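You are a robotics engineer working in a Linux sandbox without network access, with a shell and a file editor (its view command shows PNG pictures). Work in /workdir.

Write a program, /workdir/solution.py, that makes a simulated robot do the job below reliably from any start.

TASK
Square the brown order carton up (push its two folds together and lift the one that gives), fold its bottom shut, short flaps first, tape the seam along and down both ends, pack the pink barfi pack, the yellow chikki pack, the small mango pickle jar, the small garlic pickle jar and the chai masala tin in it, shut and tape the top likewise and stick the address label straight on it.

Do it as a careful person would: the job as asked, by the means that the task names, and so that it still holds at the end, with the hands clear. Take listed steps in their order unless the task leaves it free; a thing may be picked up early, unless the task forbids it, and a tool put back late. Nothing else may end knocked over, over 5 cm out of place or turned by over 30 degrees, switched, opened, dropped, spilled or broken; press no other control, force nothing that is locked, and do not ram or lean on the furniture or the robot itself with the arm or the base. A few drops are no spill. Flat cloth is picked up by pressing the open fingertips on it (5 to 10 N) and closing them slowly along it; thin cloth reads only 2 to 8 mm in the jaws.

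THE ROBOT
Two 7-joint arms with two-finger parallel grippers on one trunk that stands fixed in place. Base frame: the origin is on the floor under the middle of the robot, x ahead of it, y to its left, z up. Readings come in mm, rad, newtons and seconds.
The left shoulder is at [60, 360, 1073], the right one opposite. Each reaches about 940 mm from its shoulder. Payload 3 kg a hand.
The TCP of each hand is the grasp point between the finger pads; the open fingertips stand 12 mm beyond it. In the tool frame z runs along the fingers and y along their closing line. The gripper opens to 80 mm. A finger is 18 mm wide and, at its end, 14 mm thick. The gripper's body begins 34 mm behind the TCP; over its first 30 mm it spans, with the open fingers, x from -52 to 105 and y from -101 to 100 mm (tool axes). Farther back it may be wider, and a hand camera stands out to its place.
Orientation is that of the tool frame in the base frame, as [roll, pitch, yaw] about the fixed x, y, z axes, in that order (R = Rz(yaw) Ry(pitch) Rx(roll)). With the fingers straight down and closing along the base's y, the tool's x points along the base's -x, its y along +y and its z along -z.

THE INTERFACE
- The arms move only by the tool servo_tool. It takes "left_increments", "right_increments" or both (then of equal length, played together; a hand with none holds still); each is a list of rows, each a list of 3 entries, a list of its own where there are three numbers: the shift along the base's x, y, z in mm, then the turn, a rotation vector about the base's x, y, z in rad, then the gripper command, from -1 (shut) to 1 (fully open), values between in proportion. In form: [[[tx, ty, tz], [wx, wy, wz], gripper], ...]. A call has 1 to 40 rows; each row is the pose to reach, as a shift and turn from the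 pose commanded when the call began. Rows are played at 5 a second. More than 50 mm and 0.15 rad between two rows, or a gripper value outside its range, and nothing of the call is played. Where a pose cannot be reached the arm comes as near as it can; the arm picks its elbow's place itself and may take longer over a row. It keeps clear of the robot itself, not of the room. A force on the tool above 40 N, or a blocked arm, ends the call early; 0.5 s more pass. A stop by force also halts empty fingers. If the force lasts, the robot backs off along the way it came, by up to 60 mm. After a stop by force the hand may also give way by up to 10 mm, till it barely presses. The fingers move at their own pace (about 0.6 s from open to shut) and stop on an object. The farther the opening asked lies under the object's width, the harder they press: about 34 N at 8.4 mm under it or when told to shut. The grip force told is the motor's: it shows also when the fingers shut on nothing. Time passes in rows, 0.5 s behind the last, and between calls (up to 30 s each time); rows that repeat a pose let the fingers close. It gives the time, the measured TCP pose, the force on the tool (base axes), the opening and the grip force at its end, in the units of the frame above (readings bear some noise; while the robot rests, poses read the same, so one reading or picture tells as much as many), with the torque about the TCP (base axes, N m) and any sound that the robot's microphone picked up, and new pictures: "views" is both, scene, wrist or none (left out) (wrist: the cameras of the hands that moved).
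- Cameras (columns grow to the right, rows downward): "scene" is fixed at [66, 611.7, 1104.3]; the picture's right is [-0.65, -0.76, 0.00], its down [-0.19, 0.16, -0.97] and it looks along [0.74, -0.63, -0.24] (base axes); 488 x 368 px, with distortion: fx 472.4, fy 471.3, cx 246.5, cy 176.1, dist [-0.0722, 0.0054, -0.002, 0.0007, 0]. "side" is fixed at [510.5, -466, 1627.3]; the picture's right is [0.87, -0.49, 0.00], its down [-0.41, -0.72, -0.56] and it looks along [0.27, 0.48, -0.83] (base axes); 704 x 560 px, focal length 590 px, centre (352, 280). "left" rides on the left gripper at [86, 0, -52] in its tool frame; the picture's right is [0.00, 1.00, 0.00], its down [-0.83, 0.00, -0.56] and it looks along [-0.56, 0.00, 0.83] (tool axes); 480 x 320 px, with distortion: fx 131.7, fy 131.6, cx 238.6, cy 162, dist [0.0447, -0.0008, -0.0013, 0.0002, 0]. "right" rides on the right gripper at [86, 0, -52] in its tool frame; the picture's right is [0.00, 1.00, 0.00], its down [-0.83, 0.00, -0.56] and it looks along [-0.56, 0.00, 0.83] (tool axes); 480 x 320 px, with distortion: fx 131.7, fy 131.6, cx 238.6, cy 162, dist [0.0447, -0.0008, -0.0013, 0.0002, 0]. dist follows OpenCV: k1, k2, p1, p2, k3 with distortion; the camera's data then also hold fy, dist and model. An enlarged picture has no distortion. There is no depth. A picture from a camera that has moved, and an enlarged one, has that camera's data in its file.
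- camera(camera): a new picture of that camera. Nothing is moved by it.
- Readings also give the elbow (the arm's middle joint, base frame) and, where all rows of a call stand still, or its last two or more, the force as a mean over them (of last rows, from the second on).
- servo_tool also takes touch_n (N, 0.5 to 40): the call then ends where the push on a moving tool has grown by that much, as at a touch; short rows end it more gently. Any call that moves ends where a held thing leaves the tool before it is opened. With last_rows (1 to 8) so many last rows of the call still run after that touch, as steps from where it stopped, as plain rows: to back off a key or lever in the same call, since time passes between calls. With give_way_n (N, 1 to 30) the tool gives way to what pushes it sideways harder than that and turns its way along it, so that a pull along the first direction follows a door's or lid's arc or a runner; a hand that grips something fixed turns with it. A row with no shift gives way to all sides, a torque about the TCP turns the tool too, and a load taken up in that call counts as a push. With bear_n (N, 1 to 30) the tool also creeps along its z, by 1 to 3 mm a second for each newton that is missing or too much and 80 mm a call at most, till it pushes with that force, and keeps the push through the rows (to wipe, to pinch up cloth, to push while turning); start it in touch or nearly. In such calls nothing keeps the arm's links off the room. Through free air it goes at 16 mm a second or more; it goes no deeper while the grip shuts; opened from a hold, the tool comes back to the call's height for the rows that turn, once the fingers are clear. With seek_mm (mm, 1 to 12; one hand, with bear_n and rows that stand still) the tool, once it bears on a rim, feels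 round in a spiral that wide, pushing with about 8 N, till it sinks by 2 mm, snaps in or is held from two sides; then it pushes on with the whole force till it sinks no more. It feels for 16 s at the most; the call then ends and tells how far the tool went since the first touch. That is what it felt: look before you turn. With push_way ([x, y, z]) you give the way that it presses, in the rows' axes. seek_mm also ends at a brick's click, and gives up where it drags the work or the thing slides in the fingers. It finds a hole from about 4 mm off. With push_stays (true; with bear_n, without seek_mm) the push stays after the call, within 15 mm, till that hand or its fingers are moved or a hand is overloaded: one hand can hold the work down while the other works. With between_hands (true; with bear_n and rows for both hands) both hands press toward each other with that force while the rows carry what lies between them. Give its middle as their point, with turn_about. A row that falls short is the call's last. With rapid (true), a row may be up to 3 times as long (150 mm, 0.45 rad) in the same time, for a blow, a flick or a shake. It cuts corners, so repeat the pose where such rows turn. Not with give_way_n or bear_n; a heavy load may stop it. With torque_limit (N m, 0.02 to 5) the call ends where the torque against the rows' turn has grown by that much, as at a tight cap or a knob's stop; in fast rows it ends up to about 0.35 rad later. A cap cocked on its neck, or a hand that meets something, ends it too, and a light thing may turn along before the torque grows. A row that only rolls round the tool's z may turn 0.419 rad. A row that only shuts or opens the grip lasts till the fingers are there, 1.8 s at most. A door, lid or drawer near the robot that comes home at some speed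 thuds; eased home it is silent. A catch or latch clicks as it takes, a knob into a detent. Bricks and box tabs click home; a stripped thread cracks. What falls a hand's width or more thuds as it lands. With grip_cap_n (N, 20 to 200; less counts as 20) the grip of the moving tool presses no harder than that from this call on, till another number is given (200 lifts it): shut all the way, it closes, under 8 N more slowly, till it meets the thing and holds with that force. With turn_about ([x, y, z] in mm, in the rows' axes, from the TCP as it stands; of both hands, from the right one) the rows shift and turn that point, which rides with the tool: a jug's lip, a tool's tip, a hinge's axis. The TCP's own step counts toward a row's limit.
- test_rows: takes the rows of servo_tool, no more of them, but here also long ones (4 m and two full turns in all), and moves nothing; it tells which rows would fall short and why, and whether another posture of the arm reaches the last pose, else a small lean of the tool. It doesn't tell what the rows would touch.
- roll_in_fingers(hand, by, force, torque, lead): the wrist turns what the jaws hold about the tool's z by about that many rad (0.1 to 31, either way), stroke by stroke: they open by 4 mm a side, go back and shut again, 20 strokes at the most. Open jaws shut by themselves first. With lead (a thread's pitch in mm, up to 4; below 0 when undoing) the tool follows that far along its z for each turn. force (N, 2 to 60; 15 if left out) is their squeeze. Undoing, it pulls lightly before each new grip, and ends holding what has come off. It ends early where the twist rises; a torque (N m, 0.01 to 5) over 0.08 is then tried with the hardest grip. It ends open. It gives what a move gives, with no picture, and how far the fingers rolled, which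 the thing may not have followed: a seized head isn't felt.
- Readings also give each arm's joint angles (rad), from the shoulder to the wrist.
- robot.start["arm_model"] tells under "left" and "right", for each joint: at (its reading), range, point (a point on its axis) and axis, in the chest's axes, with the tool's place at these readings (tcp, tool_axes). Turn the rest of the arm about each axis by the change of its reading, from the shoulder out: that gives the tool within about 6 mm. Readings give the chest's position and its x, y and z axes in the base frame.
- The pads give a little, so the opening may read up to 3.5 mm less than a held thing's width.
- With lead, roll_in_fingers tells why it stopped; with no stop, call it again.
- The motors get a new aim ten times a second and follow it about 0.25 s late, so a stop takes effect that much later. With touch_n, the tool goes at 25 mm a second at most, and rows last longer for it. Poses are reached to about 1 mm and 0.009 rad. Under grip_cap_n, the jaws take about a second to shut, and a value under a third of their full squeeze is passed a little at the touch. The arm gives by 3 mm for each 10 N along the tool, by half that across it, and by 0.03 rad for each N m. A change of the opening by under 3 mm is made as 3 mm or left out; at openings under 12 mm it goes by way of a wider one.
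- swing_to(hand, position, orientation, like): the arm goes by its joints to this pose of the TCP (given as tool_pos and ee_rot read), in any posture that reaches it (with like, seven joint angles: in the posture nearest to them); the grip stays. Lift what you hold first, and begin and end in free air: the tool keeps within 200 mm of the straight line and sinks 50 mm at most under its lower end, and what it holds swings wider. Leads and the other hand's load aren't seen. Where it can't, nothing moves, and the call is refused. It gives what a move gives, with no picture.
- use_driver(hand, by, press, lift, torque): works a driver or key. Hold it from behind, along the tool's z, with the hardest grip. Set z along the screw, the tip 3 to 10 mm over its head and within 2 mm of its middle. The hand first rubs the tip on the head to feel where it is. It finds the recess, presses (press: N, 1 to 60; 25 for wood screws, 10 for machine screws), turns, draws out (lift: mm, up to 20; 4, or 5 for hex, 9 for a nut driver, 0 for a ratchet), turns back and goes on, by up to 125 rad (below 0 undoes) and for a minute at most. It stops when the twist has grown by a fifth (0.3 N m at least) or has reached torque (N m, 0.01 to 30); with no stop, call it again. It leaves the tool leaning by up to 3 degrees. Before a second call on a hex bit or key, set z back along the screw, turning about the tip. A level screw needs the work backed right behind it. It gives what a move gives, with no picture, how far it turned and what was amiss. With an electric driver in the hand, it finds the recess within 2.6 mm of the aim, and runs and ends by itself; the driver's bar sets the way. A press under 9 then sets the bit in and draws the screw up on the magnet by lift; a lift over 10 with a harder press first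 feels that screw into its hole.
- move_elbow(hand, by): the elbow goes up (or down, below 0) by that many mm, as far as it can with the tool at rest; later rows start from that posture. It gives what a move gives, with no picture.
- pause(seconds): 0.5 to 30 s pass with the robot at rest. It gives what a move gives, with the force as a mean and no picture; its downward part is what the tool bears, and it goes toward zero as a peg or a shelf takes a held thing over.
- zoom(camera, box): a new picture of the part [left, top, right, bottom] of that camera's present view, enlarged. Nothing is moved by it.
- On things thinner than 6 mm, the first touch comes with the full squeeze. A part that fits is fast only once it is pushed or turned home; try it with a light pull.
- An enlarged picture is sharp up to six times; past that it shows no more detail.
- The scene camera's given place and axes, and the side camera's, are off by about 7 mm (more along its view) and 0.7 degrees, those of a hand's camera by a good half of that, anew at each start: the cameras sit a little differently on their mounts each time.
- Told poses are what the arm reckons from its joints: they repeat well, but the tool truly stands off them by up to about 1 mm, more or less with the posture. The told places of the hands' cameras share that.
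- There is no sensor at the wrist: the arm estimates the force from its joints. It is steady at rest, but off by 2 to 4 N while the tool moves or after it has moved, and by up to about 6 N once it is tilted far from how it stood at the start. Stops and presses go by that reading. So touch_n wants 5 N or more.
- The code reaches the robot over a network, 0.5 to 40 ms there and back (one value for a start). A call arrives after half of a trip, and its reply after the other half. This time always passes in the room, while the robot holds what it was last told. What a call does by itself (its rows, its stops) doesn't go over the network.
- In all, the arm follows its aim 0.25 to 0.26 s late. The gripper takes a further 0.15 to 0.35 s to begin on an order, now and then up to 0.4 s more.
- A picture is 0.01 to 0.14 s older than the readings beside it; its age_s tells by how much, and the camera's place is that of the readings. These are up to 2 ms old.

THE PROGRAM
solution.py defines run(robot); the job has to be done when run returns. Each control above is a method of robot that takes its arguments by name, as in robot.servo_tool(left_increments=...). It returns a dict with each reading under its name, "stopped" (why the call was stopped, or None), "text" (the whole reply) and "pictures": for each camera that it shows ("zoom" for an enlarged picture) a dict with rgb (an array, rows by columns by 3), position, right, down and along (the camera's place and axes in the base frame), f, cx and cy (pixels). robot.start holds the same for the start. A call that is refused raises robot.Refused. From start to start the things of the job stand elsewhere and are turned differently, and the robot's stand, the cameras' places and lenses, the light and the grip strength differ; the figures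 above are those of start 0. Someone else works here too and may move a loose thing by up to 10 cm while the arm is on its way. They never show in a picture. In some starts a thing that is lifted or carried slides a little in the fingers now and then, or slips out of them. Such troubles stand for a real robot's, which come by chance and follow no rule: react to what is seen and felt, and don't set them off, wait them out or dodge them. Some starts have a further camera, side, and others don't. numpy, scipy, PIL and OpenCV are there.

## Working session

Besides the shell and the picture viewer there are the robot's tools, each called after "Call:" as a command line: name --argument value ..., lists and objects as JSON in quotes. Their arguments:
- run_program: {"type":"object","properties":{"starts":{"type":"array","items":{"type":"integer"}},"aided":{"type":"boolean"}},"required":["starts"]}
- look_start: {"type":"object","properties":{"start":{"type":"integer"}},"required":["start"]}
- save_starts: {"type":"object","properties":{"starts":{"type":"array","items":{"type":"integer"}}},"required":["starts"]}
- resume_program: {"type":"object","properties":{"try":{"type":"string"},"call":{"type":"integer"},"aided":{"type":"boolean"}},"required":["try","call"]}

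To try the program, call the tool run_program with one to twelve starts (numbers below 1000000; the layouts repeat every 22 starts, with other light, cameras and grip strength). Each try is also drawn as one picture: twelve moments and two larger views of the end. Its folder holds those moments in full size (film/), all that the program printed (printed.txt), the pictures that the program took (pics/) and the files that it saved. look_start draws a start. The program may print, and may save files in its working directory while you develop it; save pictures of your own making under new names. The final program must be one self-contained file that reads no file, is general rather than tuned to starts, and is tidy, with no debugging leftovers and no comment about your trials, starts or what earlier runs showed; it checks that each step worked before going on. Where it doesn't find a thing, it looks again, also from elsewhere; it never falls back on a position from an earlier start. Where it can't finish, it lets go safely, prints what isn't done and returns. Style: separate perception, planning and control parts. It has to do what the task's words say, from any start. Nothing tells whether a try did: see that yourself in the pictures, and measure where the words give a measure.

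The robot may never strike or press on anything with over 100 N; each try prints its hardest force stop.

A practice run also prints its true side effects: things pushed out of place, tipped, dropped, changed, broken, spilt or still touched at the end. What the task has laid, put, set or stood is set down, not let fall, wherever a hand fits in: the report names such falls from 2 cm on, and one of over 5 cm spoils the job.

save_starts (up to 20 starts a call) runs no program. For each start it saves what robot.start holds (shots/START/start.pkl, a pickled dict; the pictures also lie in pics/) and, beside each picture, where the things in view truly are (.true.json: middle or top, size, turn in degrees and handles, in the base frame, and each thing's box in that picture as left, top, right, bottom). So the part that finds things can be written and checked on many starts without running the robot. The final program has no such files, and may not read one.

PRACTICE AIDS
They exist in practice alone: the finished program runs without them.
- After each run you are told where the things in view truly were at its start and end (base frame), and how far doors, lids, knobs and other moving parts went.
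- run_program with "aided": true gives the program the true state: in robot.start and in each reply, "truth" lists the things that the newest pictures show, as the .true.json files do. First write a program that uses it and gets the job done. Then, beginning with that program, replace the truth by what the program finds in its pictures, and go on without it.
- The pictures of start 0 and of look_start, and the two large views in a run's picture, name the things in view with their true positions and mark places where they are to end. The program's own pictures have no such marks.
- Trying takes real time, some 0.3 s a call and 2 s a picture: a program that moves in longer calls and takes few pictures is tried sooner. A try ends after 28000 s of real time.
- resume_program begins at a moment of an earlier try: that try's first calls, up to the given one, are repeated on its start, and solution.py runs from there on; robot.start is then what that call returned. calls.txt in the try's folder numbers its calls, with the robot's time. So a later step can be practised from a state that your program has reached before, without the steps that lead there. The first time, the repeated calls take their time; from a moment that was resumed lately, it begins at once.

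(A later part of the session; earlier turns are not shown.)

View /tmp/a.png

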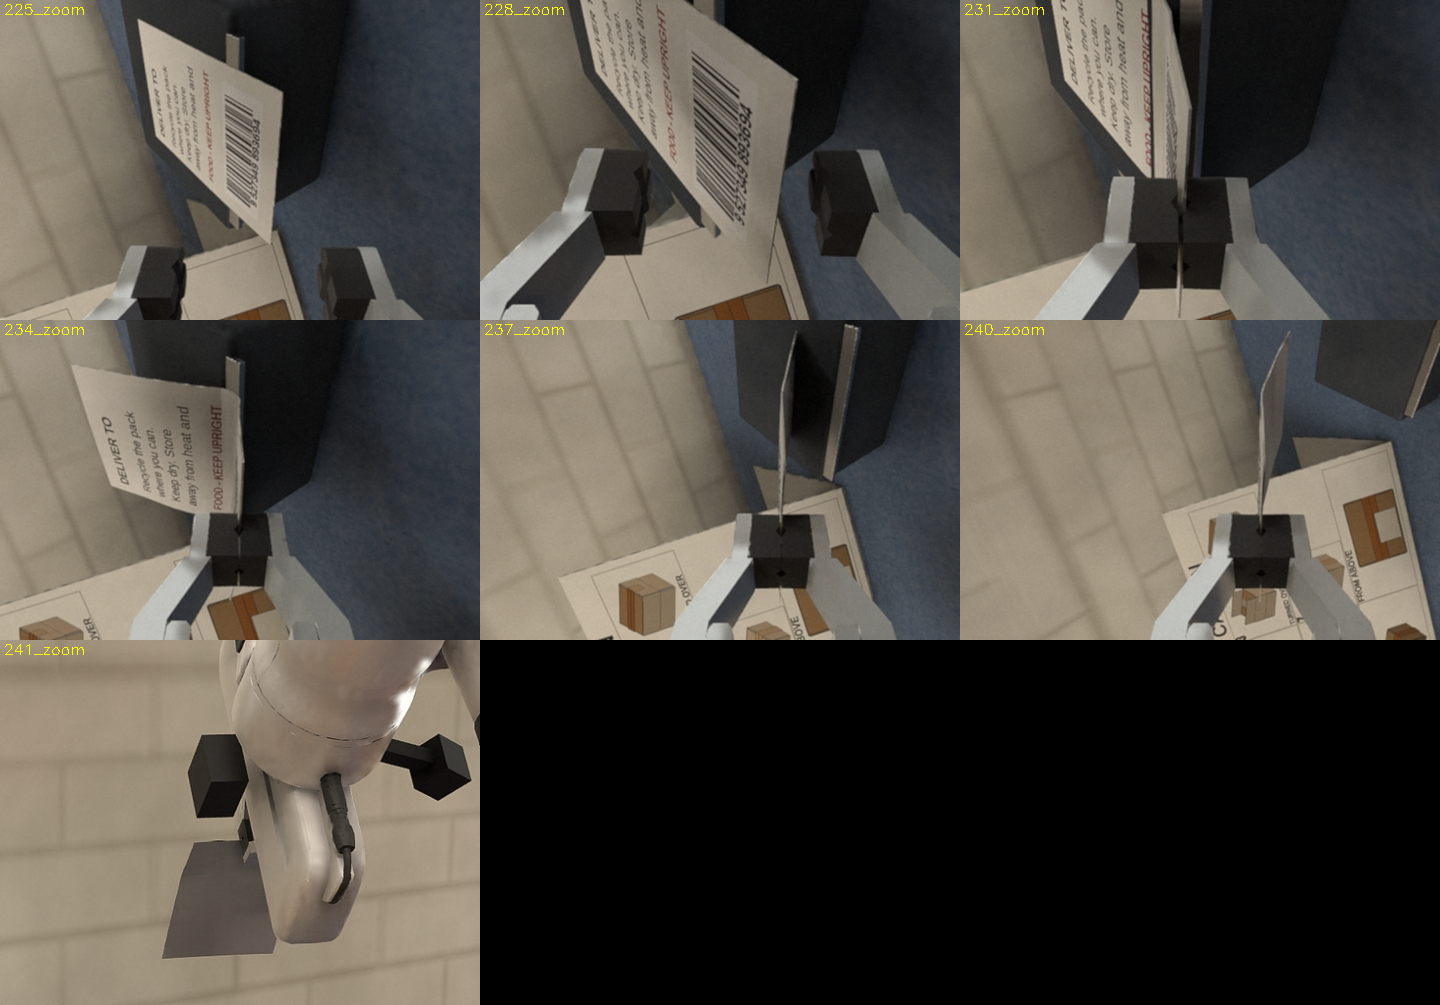

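```bash
cd /workdir; ls; ls dev; cat dev/base.py; cat dev/lib.py; cat dev/mk.sh
```

```text
dev
pics
runs
shots
solution.py
start0
base.py
e1.py
e10.py
e11.py
e12.py
e13.py
e14.py
e15.py
e16.py
e17.py
e18.py
e19.py
e2.py
e20.py
e21.py
e22.py
e23.py
e24.py
e25.py
e26.py
e27.py
e3.py
e4.py
e5.py
e6.py
e7.py
e8.py
e9.py
g1.py
g2.py
kin.py
lay.py
lib.py
mk.sh
mont.py
p1.py
r1.py
sq.py
t1.py
t2.py
t3.py
t4.py
t5.py
t6.py
viz.py
import numpy as np, cv2, json, pickle, time
from scipy.spatial.transform import Rotation as Rot
X,Y,Z=np.eye(3)
def unit(v):
    v=np.asarray(v,float); return v/np.linalg.norm(v)
def rot(axis,deg): return Rot.from_rotvec(unit(axis)*np.radians(deg)).as_matrix()
def frame(z,y=None,x=None):
    z=unit(z)
    if y is not None:
        x=unit(np.cross(y,z))
    else:
        x=unit(np.asarray(x,float)-z*np.dot(x,z))
    return np.column_stack([x,np.cross(z,x),z])
def rv(R): return Rot.from_matrix(R).as_rotvec()
DOWN=frame(-Z,y=Y)
def V(*a): return np.array(a,float)
np.set_printoptions(precision=1,suppress=True,linewidth=200)
def lean_yaw(h,R):
    z=R[:,2]; a=np.cross(-Z,z); n=np.linalg.norm(a); lean=a/n*np.arctan2(n,-z[2]) if n>1e-9 else np.zeros(3)
    M=Rot.from_rotvec(-lean).as_matrix()@R@DOWN.T; yaw=np.arctan2(M[1,0],M[0,0]); mid=np.radians(-40 if h=='left' else 40)
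    return np.r_[lean[:2],(yaw-mid+np.pi)%(2*np.pi)-np.pi+mid]
def from_ly(v): return Rot.from_rotvec([v[0],v[1],0]).as_matrix()@Rot.from_rotvec([0,0,v[2]]).as_matrix()@DOWN
def blend(h,A,B):
    d=rv(B@A.T)
    if np.linalg.norm(d)<.8: return (lambda k: Rot.from_rotvec(d*k).as_matrix()@A),np.linalg.norm(d)
    a,b=lean_yaw(h,A),lean_yaw(h,B); f=lambda k: from_ly(a+(b-a)*k)
    return f,max(np.linalg.norm(rv(f(k+.1)@f(k).T)) for k in np.arange(10)/10)*10
class Short(Exception): pass
class Bot:
    def __init__(s,robot):
        s.r=robot; s.last=robot.start; s.cmd={}; s.g={}; s.n=0
        for h in('left','right'):
            s.sync(h); w=s.last[h+'_width']
            s.g[h]=-1. if s.last[h+'_grasp_force']>5 else w/40-1
        s.v={}; s.pics=robot.start.get('pictures')
        if RESUME: s.n,s.cmd,s.g,s.v,s.pics=pickle.loads(RESUME)
        s.pics={c:{**p,'rgb':p['rgb'][:,:,:0]} for c,p in s.pics.items()}
    def save(s):
        with open('state.pk','ab') as f: pickle.dump((s.n,s.cmd,s.g,s.v,s.pics),f)
    def pos(s,h): return np.array(s.last[h+'_tool_pos'],float)
    def R(s,h): return Rot.from_euler('xyz',s.last[h+'_ee_rot']).as_matrix()
    def F(s,h): return np.array(s.last[h+'_force'],float)
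    def sync(s,h): s.cmd[h]=(s.pos(h),s.R(h))
    def go(s,left=None,right=None,step=30,turn=.12,hold=0,quiet=False,**kw):
        """left/right: list of (p,R,g); None entries keep"""
        W={h:([w] if isinstance(w,tuple) else w) for h,w in(('left',left),('right',right)) if w is not None}
        n=len(next(iter(W.values())))
        cur={h:(*s.cmd[h],s.g[h]) for h in W}; rows={h:[] for h in W}
        for i in range(n):
            nx={}
            for h in W:
                w=tuple(W[h][i])+(None,None)
                nx[h]=tuple(cur[h][k] if w[k] is None else (np.array(w[k],float) if k<2 else w[k]) for k in range(3))
            bl={h:blend(h,cur[h][1],nx[h][1]) for h in W}
            m=max(1,*[int(np.ceil(max(np.linalg.norm(nx[h][0]-cur[h][0])/step,bl[h][1]/turn)-1e-6)) for h in W])
            for h in W:
                for k in range(1,m+1):
                    rows[h].append((cur[h][0]+(nx[h][0]-cur[h][0])*k/m,bl[h][0](k/m),nx[h][2]))
            cur=nx
        for h in W: rows[h]+=[rows[h][-1]]*hold
        N=len(next(iter(rows.values()))); views=kw.pop('views',None)
        for a in range(0,N,40):
            args={h+'_increments':[[(p-s.cmd[h][0]).tolist(),rv(R@s.cmd[h][1].T).tolist(),float(g)] for p,R,g in rows[h][a:a+40]] for h in W}
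            if views and a+40>=N: args['views']=views
            s.last=s.r.servo_tool(**args,**kw); s.n+=1
            for h in W:
                p,R,g=rows[h][a:a+40][-1]; s.cmd[h]=(p,R); s.g[h]=g
            extra=[l for l in s.last['text'].split('\n') if not l.startswith(('time_s','left_','right_','chest','stopped in')) and 'joints allow' not in l]
            short='out of reach' in s.last['text']
            if not quiet or s.last['stopped'] or short:
                print(f"#{s.n} t={s.last['time_s']:.0f}",*[f"{h[0]} {s.pos(h)} e{s.pos(h)-s.cmd[h][0]} a{np.degrees(np.linalg.norm(rv(s.R(h)@s.cmd[h][1].T))):.1f} F{s.F(h)} w{s.last[h+'_width']}" for h in W],(s.last['stopped'] or '')[:90],' '.join(extra)[:300])
            if short: s.save(); raise Short()
            if s.last['stopped'] or 'bear_n' in kw or 'give_way_n' in kw:
                for h in W: s.sync(h)
            if quiet and a+40>=N and not getattr(s,'nosync',0):
                for h in W:
                    if np.linalg.norm(s.pos(h)-s.cmd[h][0])>2.5 and np.linalg.norm(s.F(h))<9: s.sync(h)
            s.save()
            if s.last['stopped']: break
        return s.last
    def grip(s,h,g,**kw): return s.go(**{h:(None,None,g)},hold=3,**kw)
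    def swing(s,h,p,R,like=None):
        kw={} if like is None else dict(like=list(map(float,like)))
        s.last=s.r.swing_to(hand=h,position=list(map(float,p)),orientation=Rot.from_matrix(R).as_euler('xyz').tolist(),**kw); s.n+=1
        s.sync(h); s.save(); print(f'#{s.n} swing',h,s.pos(h),np.round(s.last[h+'_joint angles'],2).tolist(),s.last['stopped'])
    def cam(s,c):
        r=s.r.camera(camera=c); s.n+=1; s.truth=r.get('truth'); return r['pictures'][c]
    def zoom(s,c,box):
        r=s.r.zoom(camera=c,box=[int(b) for b in box]); s.n+=1; s.truth=r.get('truth'); return r['pictures']['zoom']
    def zoom_at(s,c,p,size,pic=None):
        pic=pic or s.pics[c]
        d=np.array(p)-pic['position']; z=d@pic['along']; u=pic['cx']+pic['f']*(d@pic['right'])/z; v=pic['cy']+pic['f']*(d@pic['down'])/z
        H,W=pic['rgb'].shape[:2]; a=min(size*pic['f']/z/2,W/2); b=a*H/W
        u=np.clip(u,a,W-a); v=np.clip(v,b,H-b)
        return s.zoom(c,[u-a,v-b,u+a,v+b])
    def tell(s,*keys):
        T=s.truth; T=T['things'] if isinstance(T,dict) else T
        o=[]
        for t in T or []:
            n=t['name'].replace('brown order carton','C')
            if keys and not any(k in n for k in keys): continue
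            if 'now' in t: o.append(f"{n[2:]}={t['now']:.1f}")
            else: o.append(f"{n} {t.get('centre',t.get('top'))} yaw{t.get('yaw')} tilt{t.get('tilt')}")
        print('   T:','; '.join(o))
        return {t['name']:t for t in T or []}
TZ=740.
def clamp_pose(h,c,M,half,tau,off=V(0,0,0)):
    """M: rotation of the grip frame (x=-camera side, y=squeeze axis to left)"""
    s=1 if h=='left' else -1; t=np.radians(tau)
    R=frame(-s*Y*np.cos(t)+X*np.sin(t),x=-X)
    return (c+M@(off+s*Y*(half+12*np.cos(t)+9*abs(np.sin(t)))),M@R)
def both(f): return dict(left=f('left'),right=f('right'))
def show(b,c,size=600,cam='scene',*k):
    b.zoom_at(cam,c,size); T=b.truth; T=T['things'] if isinstance(T,dict) else T
    o=[]
    for t in T:
        n=t['name'].replace('brown order carton','C')
        if n=='C': o.append(f"C{t['centre']} yaw{t['yaw']} tilt{t['tilt']}")
        elif n=='C inside': o.append(f"in{t['top']} yaw{t['yaw']}")
        elif 'now' in t and abs(t['now'])>1.5: o.append(f"{''.join(w[0] if i!=1 else w[:2] for i,w in enumerate(n[2:].split()))}={t['now']:.0f}")
        elif any(x in n for x in k): o.append(f"{n} {t.get('centre')} yaw{t.get('yaw')} tilt{t.get('tilt')}")
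    print('   T:',' '.join(o)); return {t['name']:t for t in T}
#!/bin/bash
# mk.sh file [run call]
cd /workdir/dev; python3 - "$@" <<'P'
import sys,pickle,glob
st=None
if len(sys.argv)>2:
    d=glob.glob(f'/workdir/runs/{sys.argv[2]}*')[0]; f=open(glob.glob(d+'/**/state.pk',recursive=True)[0],'rb'); n=int(sys.argv[3])
    while True:
        try: x=pickle.load(f)
        except EOFError: break
        if x[0]<=n: st=x
    print(d,'state of call',st[0]); st=pickle.dumps((n,)+st[1:])
open('../solution.py','w').write(f'RESUME={st!r}\n'+open('base.py').read()+''.join(open(x).read() for x in sys.argv[1].split(','))+'''
_run=run
def run(robot):
    try: _run(robot)
    except Short: pass
''')
P
```

```bash
cd /workdir; cat dev/p1.py; cat dev/r1.py; for f in e11 e12 e13 e14; do echo "### $f"; cat dev/$f.py; done
```

```text
def truth(r):
    T=r['truth']; T=T['things'] if isinstance(T,dict) else T
    return {t['name']:t for t in T}
class Lay:
    def __init__(s,O,psi): s.O=V(O[0],O[1],TZ); s.psi=psi; s.C=rot(Z,psi)
    def pose(s,p,R,g=None): return (s.O+s.C@np.array(p,float),s.C@R,g)
    def mix(s,o,k): return Lay(s.O+(o.O-s.O)*k,s.psi+(o.psi-s.psi)*k)
RL=rot(Z,-90)@DOWN; RR=rot(Z,90)@DOWN
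def st(L,th,dz=3):
    t=np.radians(th); I=lambda xs,ys: np.interp(th,xs,ys)
    pre=I([2,10,20,35,90],[14,11,5,1.5,1]); tl=I([40,65],[0,14])
    hov=np.radians(I([2,12,30,65,80],[0,0,1.8,1.8,0]))
    Q=lambda y,z: V(0,120+(y*np.cos(hov)+z*np.sin(hov)),z*np.cos(hov)-y*np.sin(hov))
    corner=Q(-240-170*np.cos(t)-3.5*np.sin(t),3.5+170*np.sin(t))+V(0,0,I([2,30],[4.5,3]))
    Rl=rot(X,-tl)@RL
    tip=Rl@V(-9,0,12); z=2+18*np.sin(np.radians(tl))-tip[2]+I([72,85],[0,6]); blk=Rl@V(-52,0,-44)
    y=max(120+I([2,45],[-1.5,2.5])-tip[1],120+3.5/np.sin(t+hov)-(z+blk[2]-3.5)/np.tan(t+hov)-blk[1])
    return L.pose((0,y-pre,z),Rl),L.pose(corner+V(0,-9+pre,0),RR)
def square(b,L,G):
    b.go(left=L.pose((0,136,120),RL,.2),right=L.pose((0,-312,120),RR,.2),quiet=True)
    b.go(left=[L.pose((0,136,14),RL),L.pose((0,129,14),RL)],right=[L.pose((0,-312,14),RR),L.pose((0,-301,14),RR)],step=15,quiet=True)
    b.go(left=L.pose((0,113.5,14),RL),right=L.pose((0,-284.3,14),RR),step=3,hold=2)
    def play(S): b.go(left=[s[0] for s in S],right=[s[1] for s in S],step=8,hold=2); return not b.last['stopped']
    if not play([st(L,t) for t in range(5,41,5)]): return
    if not play([st(L.mix(G,k),40) for k in np.linspace(0,1,6)]): return
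    if not play([st(G,t) for t in(45,50,55,60,65,70,75,78)]): return
    c=G.O+V(0,0,90); show(b,c)
    Rr=rot(X,10)@RR
    def rt(th,d):
        t=np.radians(th); r=170-d
        return G.pose(V(0,2-120-r*np.cos(t)-3.5*np.sin(t),3.5+r*np.sin(t))-Rr@V(-9,0,12),Rr)
    b.go(left=[st(G,t)[0] for t in(83,90)],right=[rt(83,12),rt(90,14)],step=6,quiet=True)
    b.go(right=rt(90,45),step=6,hold=2,quiet=True)
    b.go(right=rt(90,66),step=3,touch_n=12); show(b,c)
    l0=b.cmd['left'][0]
    def top(th,pre):
        t=np.radians(th); return G.pose((0,50-170*np.cos(t),7+(170-pre)*np.sin(t)+12),RL,.2)
    b.go(left=[(l0+V(0,15,8),),(l0+V(0,30,80),),(l0+V(0,30,200),RL),top(90,-15)],step=25,quiet=True)
    b.go(left=top(90,4),step=4,hold=2)
    r0=b.cmd['right'][0]
    b.go(right=[(r0+V(0,-10,10),),(r0+V(0,-100,60),)],step=20,quiet=True)
    b.go(left=[top(t,4) for t in(95,100,110,120,126,131)],step=10,hold=2); show(b,c)
    b.r.pause(seconds=30); b.n+=1
    b.go(left=[top(t,4) for t in(126,120,110,100,90)]+[top(90,-15)],step=10,hold=4); T=show(b,c)
    return T
def stand(b,T):
    t=T['brown order carton']; C=rot(Z,t['yaw']+90); c0=V(*t['centre'])+V(0,0,86.5); off=V(0,0,32)
    b.go(left=[(c0+V(0,190,180),None,0),clamp_pose('left',c0+V(0,0,60),C,150,20,off)],right=[(c0+V(0,-200,120),None,0),clamp_pose('right',c0+V(0,0,60),C,150,20,off)],quiet=True)
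    b.go(**both(lambda h:[clamp_pose(h,c0,C,135,20,off)]),step=15,quiet=True)
    b.go(**both(lambda h:[clamp_pose(h,c0,C,117,20,off)]),step=3,hold=2)
    def low(a):
        t=np.radians(a); return V(c0[0]+a/90*(690-c0[0]),c0[1],740+8+136.5*np.sin(t)+88.5*np.cos(t))
    for aa in((0,10,20,30,40,50),(60,70,80,90)):
        b.go(**both(lambda h:[clamp_pose(h,low(a),C@rot(Y,a),117,20,off) for a in aa]),step=15,turn=.1,hold=1); show(b,low(45))
    c=low(90)-V(0,0,8); M=C@rot(Y,90)
    b.go(**both(lambda h:[clamp_pose(h,c,M,117,20,off)]),step=3,hold=1)
    b.go(**both(lambda h:[clamp_pose(h,c,M,130,20,off),clamp_pose(h,c+V(0,0,20),M,190,20,off)]),step=10,quiet=True); return show(b,c)
def run(robot):
    b=Bot(robot); t=truth(robot.start)['brown order carton']
    T=square(b,Lay(t['centre'],t['yaw']+90),Lay((650,-60),0))
    if T: stand(b,T)
### e11
def run(robot):
    b=Bot(robot)
    c=V(682,-60,923.5); C=rot(Z,-1); R=C@DOWN; h='left'
    b.go(right=(V(620,-350,1050),),quiet=True)
    b.go(left=[(c+C@V(27,0,150),R,1),(c+C@V(27,0,70),)],step=20,quiet=True)
    b.go(left=(c+C@V(27,0,12+3.5),),step=6,hold=2); show(b,c,400)
    b.go(left=(c+C@V(27,0,12-38),),step=6,hold=2); show(b,c,400)
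    robot.pause(seconds=30); b.n+=1
    b.go(left=(c+C@V(27,0,130),),step=15,hold=2,quiet=True); show(b,c,400)
    c=V(682,-57,926.5)
    b.go(left=[(c+V(-86.7,0,130),DOWN,-1),(c+V(-86.7,0,106),)],step=20,quiet=True)
    b.go(left=(c+V(-86.7,0,90),),step=2,touch_n=6); print('L',b.pos(h)[2]-12-c[2])
    def tip(ph):
        t=np.radians(ph); pre=np.interp(ph,[0,30,70],[2.5,2.5,0]); r=86-pre
        y=85-r*np.sin(t)+3.5*np.cos(t)-1.75+np.interp(ph,[60,90],[0,6]); z=r*np.cos(t)+3.5*np.sin(t)
        return (c+V(-y,0,z+12),DOWN,-1)
    for W in([0,5,10],[15,20],[30,40],[50,60],[70,80,90]):
        b.go(**{h:[tip(w) for w in W]},step=6,hold=2); show(b,c,400)
        if b.last['stopped']: break
    b.go(left=(b.cmd[h][0]+V(0,0,130),),step=15,hold=2,quiet=True); show(b,c,400)
### e12
def run(robot):
    b=Bot(robot)
    c=V(682,-57,876); C=rot(Z,-1); R=C@RR; p=c+C@V(-86.75,0,136.5-16)
    b.go(left=(V(600,200,1100),RL),right=(V(620,-250,1080),RR,-.2),quiet=True)
    b.go(right=[(p+V(0,0,50),R,-.2),(p,)],step=20,hold=1); b.grip('right',-1); show(b,c)
    c1=V(690,-70,c[2]); A=71
    W=[(c+(c1-c)*k+rot(Z,A*k)@(p-c)+V(0,0,1),rot(Z,A*k)@R) for k in np.linspace(0,1,10)]
    b.go(right=W,step=10,turn=.08,hold=2); show(b,c)
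    b.go(right=(W[-1][0]-V(0,0,1),),step=3,hold=2); b.grip('right',-.2,quiet=True)
    b.go(right=(W[-1][0]+V(0,0,80),),quiet=True); show(b,c)
### e13
def run(robot):
    b=Bot(robot)
    c=V(693.5,-72,926.5); C=rot(Z,-20)
    P=lambda p,R,g=None:(c+C@V(*p),C@R,g)
    b.go(right=[P((0,-52,150),RR,1)],left=P((0,260,200),rot(X,-35)@RL,1),step=25,quiet=True)
    b.go(right=[P((0,-52,75),RR,1)],step=20,quiet=True)
    b.go(right=[P((0,-52,12+.5),RR,1)],step=6,hold=2); show(b,c,400)
    def tip(ph,s,tl):
        t=np.radians(ph); pre=np.interp(ph,[0,30,70],[2.5,2.5,0]); r=86-pre
        y=85-r*np.sin(t)+3.5*np.cos(t)-1.75; z=r*np.cos(t)+3.5*np.sin(t)
        R=rot(X,-s*tl)@(RL if s>0 else RR)
        return P(V(0,s*y,z)-R@V(0,0,12),R,1)
    w=tip(0,1,35)
    b.go(left=[(w[0]+V(0,0,25),w[1])],step=25,quiet=True)
    b.go(left=[w],step=4,hold=2); show(b,c,400)
    for W in([5,10,15],[20,30,40],[50,60]):
        b.go(left=[tip(w,1,35) for w in W],step=6,hold=2); show(b,c,400)
        if b.last['stopped']: break
    b.go(right=[P((0,-52,130),RR,1)],step=15,hold=2); show(b,c,400)
    b.go(left=[tip(w,1,35) for w in (70,80,90)],step=6,hold=2); show(b,c,400)
### e14
def run(robot):
    b=Bot(robot)
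    c=V(682,-73,926.5); C=rot(Z,-22)
    P=lambda p,R,g=None:(c+C@V(*p),C@R,g)
    def tip(ph,s,tl):
        t=np.radians(ph); pre=np.interp(ph,[0,30,70],[2.5,2.5,0]); r=86-pre
        y=85-r*np.sin(t)+3.5*np.cos(t)-1.75+np.interp(ph,[60,90],[0,12]); z=r*np.cos(t)+3.5*np.sin(t)+9*np.sin(np.radians(tl))*np.interp(ph,[0,60],[.6,1])
        R=rot(X,-s*tl)@(RL if s>0 else RR)
        return P(V(0,s*y,z)-R@V(0,0,12),R,1)
    b.go(left=[tip(w,1,35) for w in (70,50,40)]+[P((0,200,200),RL)],step=15,quiet=True); show(b,c,400)
    w=tip(0,-1,20)
    b.go(right=[(w[0]+V(0,0,25),w[1])],step=25,quiet=True)
    b.go(right=[w],step=4,hold=2,quiet=True)
    b.go(right=[tip(w,-1,20) for w in (5,10,15,20,30,40,50,60,70,80,90)],step=8,hold=2); show(b,c,400)
    b.go(right=[tip(w,-1,20) for w in (70,50,40)]+[P((0,-200,200),RR)],step=15,quiet=True); show(b,c,400)
    G=rot(Z,5); H=V(767,-489,769); R=G@DOWN
    p=H+G@V(45,0,0)
    b.go(right=[(V(750,-450,1050),R,.3),(p+V(0,0,80),R,.3)],quiet=True)
    b.go(right=(p+V(0,0,-2),),step=15,hold=2,quiet=True)
    b.grip('right',-1)
    b.go(right=(p+V(0,0,250),),step=20,quiet=True)
    b.go(left=[P((-70,0,130),DOWN,1),P((-70,0,80),DOWN,1)],quiet=True)
    b.go(left=P((-70,0,12+3.5-3),DOWN,1),step=6,hold=2); show(b,c,400)
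```

```bash
cd /workdir; for f in e17 e19 e20 e22 e24 e25 e26 e27; do echo "### $f"; cat dev/$f.py; done; cat dev/kin.py; cat dev/mont.py
```

```text
### e17
c=V(668.5,-69.5,930); C=rot(Z,-22)
P=lambda p,R,g=None:(c+C@V(*p),C@R,g)
def gun(x,z,ang):
    a=np.radians(ang); R=frame(Y,x=V(np.cos(a),0,np.sin(a))); return P(V(x,0,z)-R@V(-190,-33,-2),R)
def look(b,x,z,*cams,size=350):
    for k in cams or ('side',): b.zoom_at(k,c+C@V(x,0,z),size)
    T=truth({'truth':b.truth}); print('    ',T.get('brown order carton inside',{}).get('top'),[(n[19:22],t['now']) for n,t in T.items() if 'bottom' in n],b.last['right_wrist_torque'],b.F('left'))
### e19
def run(robot):
    b=Bot(robot)
    b.go(right=[gun(-150,-50,130),gun(-170,60,130)],step=8,hold=2); look(b,-120,-20,'scene',size=250)
    b.go(left=[P((55,45,80),RL),P((0,250,150),RL)],quiet=True)
    b.go(right=[gun(-100,100,130)],step=25,hold=2,quiet=True)
    R=rot(Z,5)@DOWN
    b.go(right=[(V(650,-400,1100),R)],quiet=True); look(b,0,0,'side','scene',size=400)
    b.zoom('right',[160,100,320,320])
    p=V(767,-489,769)+rot(Z,5)@V(45,0,0)
    b.go(right=[(p+V(0,0,200),R),(p+V(0,0,20),R)],quiet=True)
    b.go(right=[(p+V(0,0,-2),R)],step=5,hold=2); b.grip('right',.3); b.go(right=(p+V(0,0,200),),quiet=True)
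    Rv=C@frame(V(-.35,0,-1),x=X)
    b.go(right=[(c+C@V(150,0,130),Rv)]); b.cam('right')
### e20
def quarter(b,c0,c1,C,a0,g,half=88.5):
    """c0,c1: xy of the wall centre before/after; carton turned by a0 about its y; g: grip point in the carton frame (upright=0)"""
    K=np.array([(x,0,z) for x in(-123.5,123.5) for z in(-53.5,136.5)])
    def pose(h,k,hf,up):
        M=rot(Y,a0+90*k); c=c0+(c1-c0)*k; c=V(c[0],c[1],TZ+up-(K@M.T)[:,2].min())
        return clamp_pose(h,c+C@M@g,C@rot(Y,90*k),hf,0)+(0,)
    b.go(**both(lambda h:[pose(h,0,half+35,70)]),quiet=True)
    b.go(**both(lambda h:[pose(h,0,half+15,0)]),step=15,quiet=True)
    b.go(**both(lambda h:[pose(h,0,half-6.5,0)]),step=3,hold=2)
    b.go(**both(lambda h:[pose(h,k,half-6.5,8) for k in np.linspace(0,1,10)]),step=12,turn=.09,hold=1); show(b,V(*c1[:2],850))
    b.go(**both(lambda h:[pose(h,1,half-6.5,0)]),step=3,hold=1)
    b.go(**both(lambda h:[pose(h,1,half+8,0),pose(h,1,half+30,10),pose(h,1,half+35,70)]),step=10,quiet=True); return show(b,V(*c1[:2],850))
def run(robot):
    b=Bot(robot); C=rot(Z,-22); c=V(669,-70.5,0)
    b.go(left=(V(680,150,1050),rot(X,-50)@C@DOWN),right=(V(640,-300,1050),rot(X,50)@C@DOWN),quiet=True)
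    quarter(b,c,V(680,-70,0),C,180,V(0,0,5))
    quarter(b,V(680,-70,0),V(680,-70,0),C,270,V(0,0,38))
### e22
c=V(675,-50,740); C=rot(Z,-15)
P=lambda p,R,g=None:(c+C@V(*p),C@R,g)
G=lambda w:w/40-1
def things(b,cam='side'):
    b.zoom_at(cam,c+V(0,0,80),400); T=truth({'truth':b.truth})
    print('   ',[(n[:12],(C.T@(V(*t['centre'])-c)).round().tolist(),t['yaw'],t['tilt']) for n,t in T.items() if 'centre' in t and 'now' not in t and np.linalg.norm(V(*t['centre'])-c)<160])
def put(b,p,yaw,w,hgt,side,x,push):
    """side: +1 camera to the left"""
    R=rot(Z,yaw)@DOWN; deep=min(18,hgt*.5); p=V(p[0],p[1],740+hgt-deep+12)
    b.go(left=[(V(p[0],p[1],1000),R,G(min(80,w+22))),(p+V(0,0,50),R)],quiet=True); b.go(left=(p,),step=15,quiet=True)
    b.grip('left',-1,grip_cap_n=20)
    Rc=RL if side>0 else RR; z=7+hgt-deep+12; y=-27*side
    b.go(left=[(V(p[0],p[1],990),),P((x,y,250),Rc)],quiet=True)
    b.go(left=P((x,y,z+15),Rc),step=12,hold=1)
    b.go(left=P((x,y,z),Rc),step=4,hold=2)
    b.grip('left',G(w+12),quiet=True)
    if push:
        s=np.sign(x); Rr=rot(Y,s*15)@Rc
        b.go(left=[P((x,y,z+deep+6),Rc)],step=10,quiet=True); b.grip('left',-1,quiet=True)
        b.go(left=[P((-s*29,y,z+deep+6),Rr),P((-s*29,y,z+2),Rr)],step=8,hold=1)
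        b.go(left=[P((-s*5,y,z),Rc),P((x,y,z),Rc)],step=6,hold=1)
        b.go(left=[P((x,y,z),Rc,G(ww)) for ww in np.linspace(12,2*(push-31),6)],hold=2)
        b.go(left=[P((x*.5,y,z+5),Rc,G(30))],step=6,quiet=True)
    b.go(left=P((x*.5,y,230),Rc),step=20,quiet=True); b.cam('left'); things(b)
def run(robot):
    b=Bot(robot); C0=rot(Z,-22); c0=V(680,-70,0)
    off={'left':V(0,0,15),'right':V(0,0,3.5)}
    def pose(h,cc,CC,hf,up):
        p,R=clamp_pose(h,V(cc[0],cc[1],740+53.5+38+up),CC@rot(Y,90),hf,0); return (p+off[h],R,0)
    cc=c-V(9,-5,0)
    b.go(**both(lambda h:[pose(h,c0,C0,82,12),pose(h,cc,C,82,12),pose(h,cc,C,82,0)]),step=6,hold=1)
    b.go(**both(lambda h:[pose(h,cc,C,96,0),pose(h,cc,C,120,10),pose(h,cc,C,125,90)]),step=10,quiet=True)
    b.go(left=(V(680,200,1020),DOWN),right=(V(600,-400,1050),DOWN),quiet=True); things(b); show(b,c+V(0,0,80),400)
    put(b,V(820,323,0)-rot(Z,4)@V(0,0,0),4,55,36,1,17,63)
### e24
def run(robot):
    b=Bot(robot)
    def rep(tag):
        x=C.T@(b.pos('right')+b.R('right')@V(-190,-33,-2)-c); t=b.last['text']
        print(tag,x,'F',C.T@b.F('right'),'Ty %.2f'%(C.T@b.last['right_wrist_torque'])[1],'w',b.last['right_width'],t[t.find('heard'):][:30] if 'heard' in t else '')
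    def mv(*W,step=5,hold=2,**kw): b.nosync=True; b.go(right=[gun(*w) for w in W],step=step,hold=hold,quiet=True,**kw); rep(W[-1]); b.nosync=False
    b.go(left=(None,None,1),hold=6,bear_n=25,push_stays=True)
    b.go(right=[gun(150,40,85),gun(144,-55,70)],quiet=True)
    for x in(140,130,124): mv((x,-55,70),step=3)
    for z in(-40,-25,-10): mv((124,z,70))
    mv((127,-4,70),(133,4,72),(131,12,75),(123,15,80),(116,14,85))
    mv((116,9,85),step=3); mv((116,7.5,85),step=3)
    mv((35,7.5,85),step=8)
    if b.last['right_width']>23: return
    l=b.cmd['left'][0]
    b.go(left=[(l+V(0,0,20),),P((-90,60,60),DOWN),P((-70,200,100),DOWN)],step=15,quiet=True)
    mv((0,6,115),(-115,5,120),step=8)
    R=rot(Z,-20)@rot(Y,-45)@rot(Z,-180)@DOWN
    b.go(left=[(V(720,150,1050),RL),(V(870,30,980),R)],quiet=True); p=b.cam('left'); b.zoom_at('left',V(783,-117,890),200,p)
    b.go(left=[(V(720,150,1050),RL),P((60,45,50),RL),P((60,45,14),RL)],step=25,quiet=True)
    b.go(left=(None,None,1),hold=6,bear_n=25,push_stays=True)
    mv((-122,7,130),(-131,5,140),(-136,-2,155),(-134,-8,160))
    mv((-128,-10,160),step=3)
    for z in(-30,-50,-75): mv((-128,z,160))
    look(b,-120,-30,'scene',size=250)
    for a in(145,140,135,130):
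        mv((-130,-75,a))
        if 'snap' in b.last['text']: break
    mv((-170,-75,150),(-190,-20,160),step=10); look(b,-120,-30,'scene',size=250)
### e25
def run(robot):
    b=Bot(robot)
    def rep(tag):
        x=C.T@(b.pos('right')+b.R('right')@V(-190,-33,-2)-c); t=b.last['text']
        print(tag,x,'F',C.T@b.F('right'),'Ty %.2f'%(C.T@b.last['right_wrist_torque'])[1],'w',b.last['right_width'],t[t.find('heard'):][:30] if 'heard' in t else '')
    def mv(*W,step=5,hold=2,**kw): b.nosync=True; b.go(right=[gun(*w) for w in W],step=step,hold=hold,quiet=True,**kw); rep(W[-1]); b.nosync=False
    R=rot(X,-25)@RL
    b.go(left=[P((20,200,100),R),P((30,60,50),R),P((30,60,17),R)],step=25,quiet=True)
    b.go(left=(None,None,1),hold=6,bear_n=25,push_stays=True,push_way=[0,0,-1]); print(b.last['left_joint angles'],b.last['left_elbow'])
    mv((-122,8,130),(-131,7,140),(-136,0,155),(-135,-12,160))
    for x in(-131,-128): mv((x,-12,160),step=3)
    for z in(-30,-55,-78): mv((-128,z,160))
    look(b,-120,-30,'scene',size=250)
    for a in(145,140,135,130):
        mv((-128,-78,a))
        if 'snap' in b.last['text']: break
    mv((-170,-75,150),(-190,-20,160),step=10); look(b,-120,-30,'scene',size=250)
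### e26
def run(robot):
    b=Bot(robot)
    def rep(tag):
        x=C.T@(b.pos('right')+b.R('right')@V(-190,-33,-2)-c); t=b.last['text']
        print(tag,x,'F',C.T@b.F('right'),'Ty %.2f'%(C.T@b.last['right_wrist_torque'])[1],'w',b.last['right_width'],t[t.find('heard'):][:30] if 'heard' in t else '')
    def mv(*W,step=5,hold=2,**kw): b.nosync=True; b.go(right=[gun(*w) for w in W],step=step,hold=hold,quiet=True,**kw); rep(W[-1]); b.nosync=False
    mv((-125,-60,160)); look(b,-120,-30,'scene',size=200)
    for a in(145,135,130,125,120,115):
        e=np.radians(270-a); d=max(12,-(11*np.sin(e)+25*np.cos(e)))
        mv((-116-d,-60,a))
        if 'snap' in b.last['text']: break
    mv((-170,-70,150),(-190,-40,160),step=10); look(b,-120,-30,'scene',size=200)
### e27
def lab(u,beta):
    t=np.radians(beta); return frame(u*np.cos(t)-Z*np.sin(t),x=np.cross(u,Z))
def run(robot):
    b=Bot(robot); L=V(885,-272,815); u=rot(Z,-30)@X; R=lab(u,38); z=R[:,2]
    tip=L-u*43+V(0,0,3); p=tip-12*z
    def look(q=tip,s=200):
        pic=b.cam('right'); b.zoom_at('right',q,s,pic); print('   ',[(t['centre'],t['yaw'],t['tilt']) for n,t in truth({'truth':b.truth}).items() if n=='address label'])
    b.go(right=[(V(720,-400,1000),RR,0),(p-z*60+V(0,-40,40),R),(p-z*50,R)],quiet=True); look()
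    b.go(right=(p,),step=10,hold=2); look(s=120)
    b.grip('right',-1); look(s=120)
    b.go(right=(p-u*15+V(0,0,10),),step=5,hold=2); look()
    b.go(right=(p-u*25+V(0,0,70),),step=8,hold=2); look(b.pos('right')+u*40)
    b.go(right=(p-u*25+V(0,0,200),),step=15,hold=2); look(b.pos('right')+u*40)
    b.zoom_at('scene',b.pos('right')+u*40,300)
RESUME=None
exec(open('/workdir/dev/base.py').read())
_S=pickle.load(open('/workdir/shots/0/start.pkl','rb'))
def _rod(a,t):
    K=np.array([[0,-a[2],a[1]],[a[2],0,-a[0]],[-a[1],a[0],0]]); return np.eye(3)+np.sin(t)*K+(1-np.cos(t))*K@K
class Arm:
    def __init__(s,h):
        m=_S['arm_model'][h]; s.h=h; c=V(0,0,1073)
        s.at=np.array(m['at']); s.lim=np.array(m['range']); s.pt=np.array(m['point'])+c; s.ax=np.array([unit(a) for a in m['axis']])
        s.tcp=np.array(m['tcp'])+c; s.R0=np.array(m['tool_axes']).T; u,_,v=np.linalg.svd(s.R0); s.R0=u@v
    def fk(s,q):
        R=np.eye(3); t=np.zeros(3); P=[];A=[]
        for i in range(7):
            p=R@s.pt[i]+t; a=R@s.ax[i]; P.append(p); A.append(a)
            M=_rod(a,q[i]-s.at[i]); R=M@R; t=M@(t-p)+p
        return R@s.tcp+t,R@s.R0,np.array(P),np.array(A)
    def ik(s,p,R,q,n=40,pull=0.):
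        q=np.array(q,float); mid=s.lim.mean(1); half=(s.lim[:,1]-s.lim[:,0])/2
        for it in range(n):
            t,M,P,A=s.fk(q); e=np.r_[(p-t)/300,rv(R@M.T)]
            if np.linalg.norm(e)<1e-4 and (it>0 or not pull): break
            J=np.vstack([np.cross(A,t-P).T/300,A.T]); x=(q-mid)/half
            w=1/(1+(np.abs(x)>.8)*30*(np.abs(x)-.8)**1*5); Jw=J*w
            G=Jw.T@np.linalg.inv(Jw@J.T+1e-4*np.eye(6)); d=G@e
            if pull and it<n-6: d+=(np.eye(7)-np.linalg.pinv(J)@J)@(-pull*x**5)
            d*=min(1,.3/np.abs(d).max()); q=np.clip(q+d,s.lim[:,0],s.lim[:,1])
        t,M,_,_=s.fk(q); return q,np.linalg.norm(np.r_[p-t,300*rv(R@M.T)])
    def margin(s,q): return np.minimum(q-s.lim[:,0],s.lim[:,1]-q)
    def sols(s,p,R,n=30,seed=0):
        rg=np.random.default_rng(seed); o=[]
        for k in range(n):
            q,e=s.ik(p,R,s.at if k==0 else rg.uniform(s.lim[:,0],s.lim[:,1])*V(.5,.7,.6,1,1,1,1),60)
            if e<1: o.append(q)
        return o
    def spheres(s,q,w=0):
        t,M,P,A=s.fk(q); S=[]
        def seg(a,b,r,n):
            for k in np.linspace(0,1,n): S.append((*(a+(b-a)*k),r))
        sg=-1 if s.h=='left' else 1; W=P[4]; f=unit(A[4]*np.sign(A[4]@(W-P[3]))); c=sg*A[5]
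        seg(P[0],P[2],65,5); seg(P[3]-A[3]*50,P[3]+A[3]*50,62,3); seg(W-f*384,W-f*240,60,3)
        seg(W-f*220+c*45,W-f*130+c*80,42,3); seg(W-f*100+c*82,W+c*78,42,4); seg(W+c*40,W-c*5,48,2)
        z=M[:,2]; seg(W,t-z*210,46,3); seg(t-z*265,t-z*150,45,4)
        return np.array(S),hand_pts(w)@M.T+t
def _box(x,y,h,d=12):
    g=[np.linspace(a,b,max(2,int(np.ceil((b-a)/d))+1)) for a,b in(x,y,h)]
    G=np.array(np.meshgrid(*g,indexing='ij')).reshape(3,-1).T
    k=np.zeros(len(G),bool)
    for i,(a,b) in enumerate((x,y,h)): k|=(G[:,i]==a)|(G[:,i]==b)
    return G[k]*V(1,1,-1)
_H=np.vstack([_box((-19,19),(-100,100),(34,108)),_box((-52,-29),(-17,17),(44,80)),[(x,y,-h) for x,h in((100,51),(113,70),(93,84),(80,64),(60,78),(40,88)) for y in(-12,12)],_box((-20,20),(-88,-40),(112,150),20),_box((-6,6),(44,103),(108,126),20),
   [(44*np.cos(a),44*np.sin(a),-h) for a in np.arange(16)*np.pi/8 for h in(110,130,150)]])
def finger_pts(w):
    return np.array([(x,s*(w/2+y),-h) for s in(-1,1) for x in(-9,9) for y,h in((0,-12),(14,-12),(0,6),(14,6),(20,15),(26,25),(26,34))],float)
def hand_pts(w): return np.vstack([finger_pts(w),_H])
ARM={h:Arm(h) for h in('left','right')}
def boxdist(pts,c,R,half):
    d=np.abs((pts[:,:3]-c)@R)-half
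    o=np.linalg.norm(np.maximum(d,0),axis=1)+np.minimum(d.max(1),0)
    return o-(pts[:,3] if pts.shape[1]>3 else 0)
TABLE=(V(950,0,690),np.eye(3),V(402,700,50))
def track(h,q,way,step=25,turn=.12,pull=.02):
    a=ARM[h]; p0,R0,_,_=a.fk(q); Q=[]; worst=0
    for p,R in way:
        d=rv(R@R0.T); m=max(1,int(np.ceil(max(np.linalg.norm(p-p0)/step,np.linalg.norm(d)/turn))))
        for k in range(1,m+1):
            q,e=a.ik(p0+(p-p0)*k/m,Rot.from_rotvec(d*k/m).as_matrix()@R0,q,15,pull); worst=max(worst,e); Q.append(q)
        p0,R0=p,R
    return np.array(Q),worst
import sys,glob,cv2,numpy as np
# usage: mont.py run cols width pattern/indices
run=sorted(glob.glob('/workdir/runs/*'))[-1] if sys.argv[1]=='-' else glob.glob(f'/workdir/runs/{sys.argv[1]}*')[0]
cols=int(sys.argv[2]); W=int(sys.argv[3])
fs=sorted(f for f in glob.glob(run+'/pics/*.png') if not f.split('/')[-1].startswith('000'))
if len(sys.argv)>4:
    a=sys.argv[4]
    if a.startswith('film'): 
        fs=sorted(glob.glob(run+'/film/*.*g')); 
        if len(sys.argv)>5: fs=[fs[int(i)] for i in sys.argv[5].split(',')]
    elif ':' in a: fs=eval(f'fs[{a}]')
    elif a[0].isalpha(): fs=[f for f in fs if a in f.split('/')[-1]]
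    else: fs=[fs[int(i)] for i in a.split(',')]
ims=[]
for f in fs:
    im=cv2.imread(f); im=cv2.resize(im,(W,int(W*im.shape[0]/im.shape[1])),interpolation=cv2.INTER_AREA if W<im.shape[1] else cv2.INTER_CUBIC)
    cv2.putText(im,f.split('/')[-1][:-4],(3,14),0,.5,(0,255,255),1); ims.append(im)
rows=[]
for i in range(0,len(ims),cols):
    r=ims[i:i+cols]; H=max(x.shape[0] for x in r)
    r=[np.pad(x,((0,H-x.shape[0]),(0,0),(0,0))) for x in r]+[np.zeros((H,W,3),np.uint8)]*(cols-len(r))
    rows.append(np.hstack(r))
cv2.imwrite('/tmp/a.png',np.vstack(rows)); print(run,len(fs))
```

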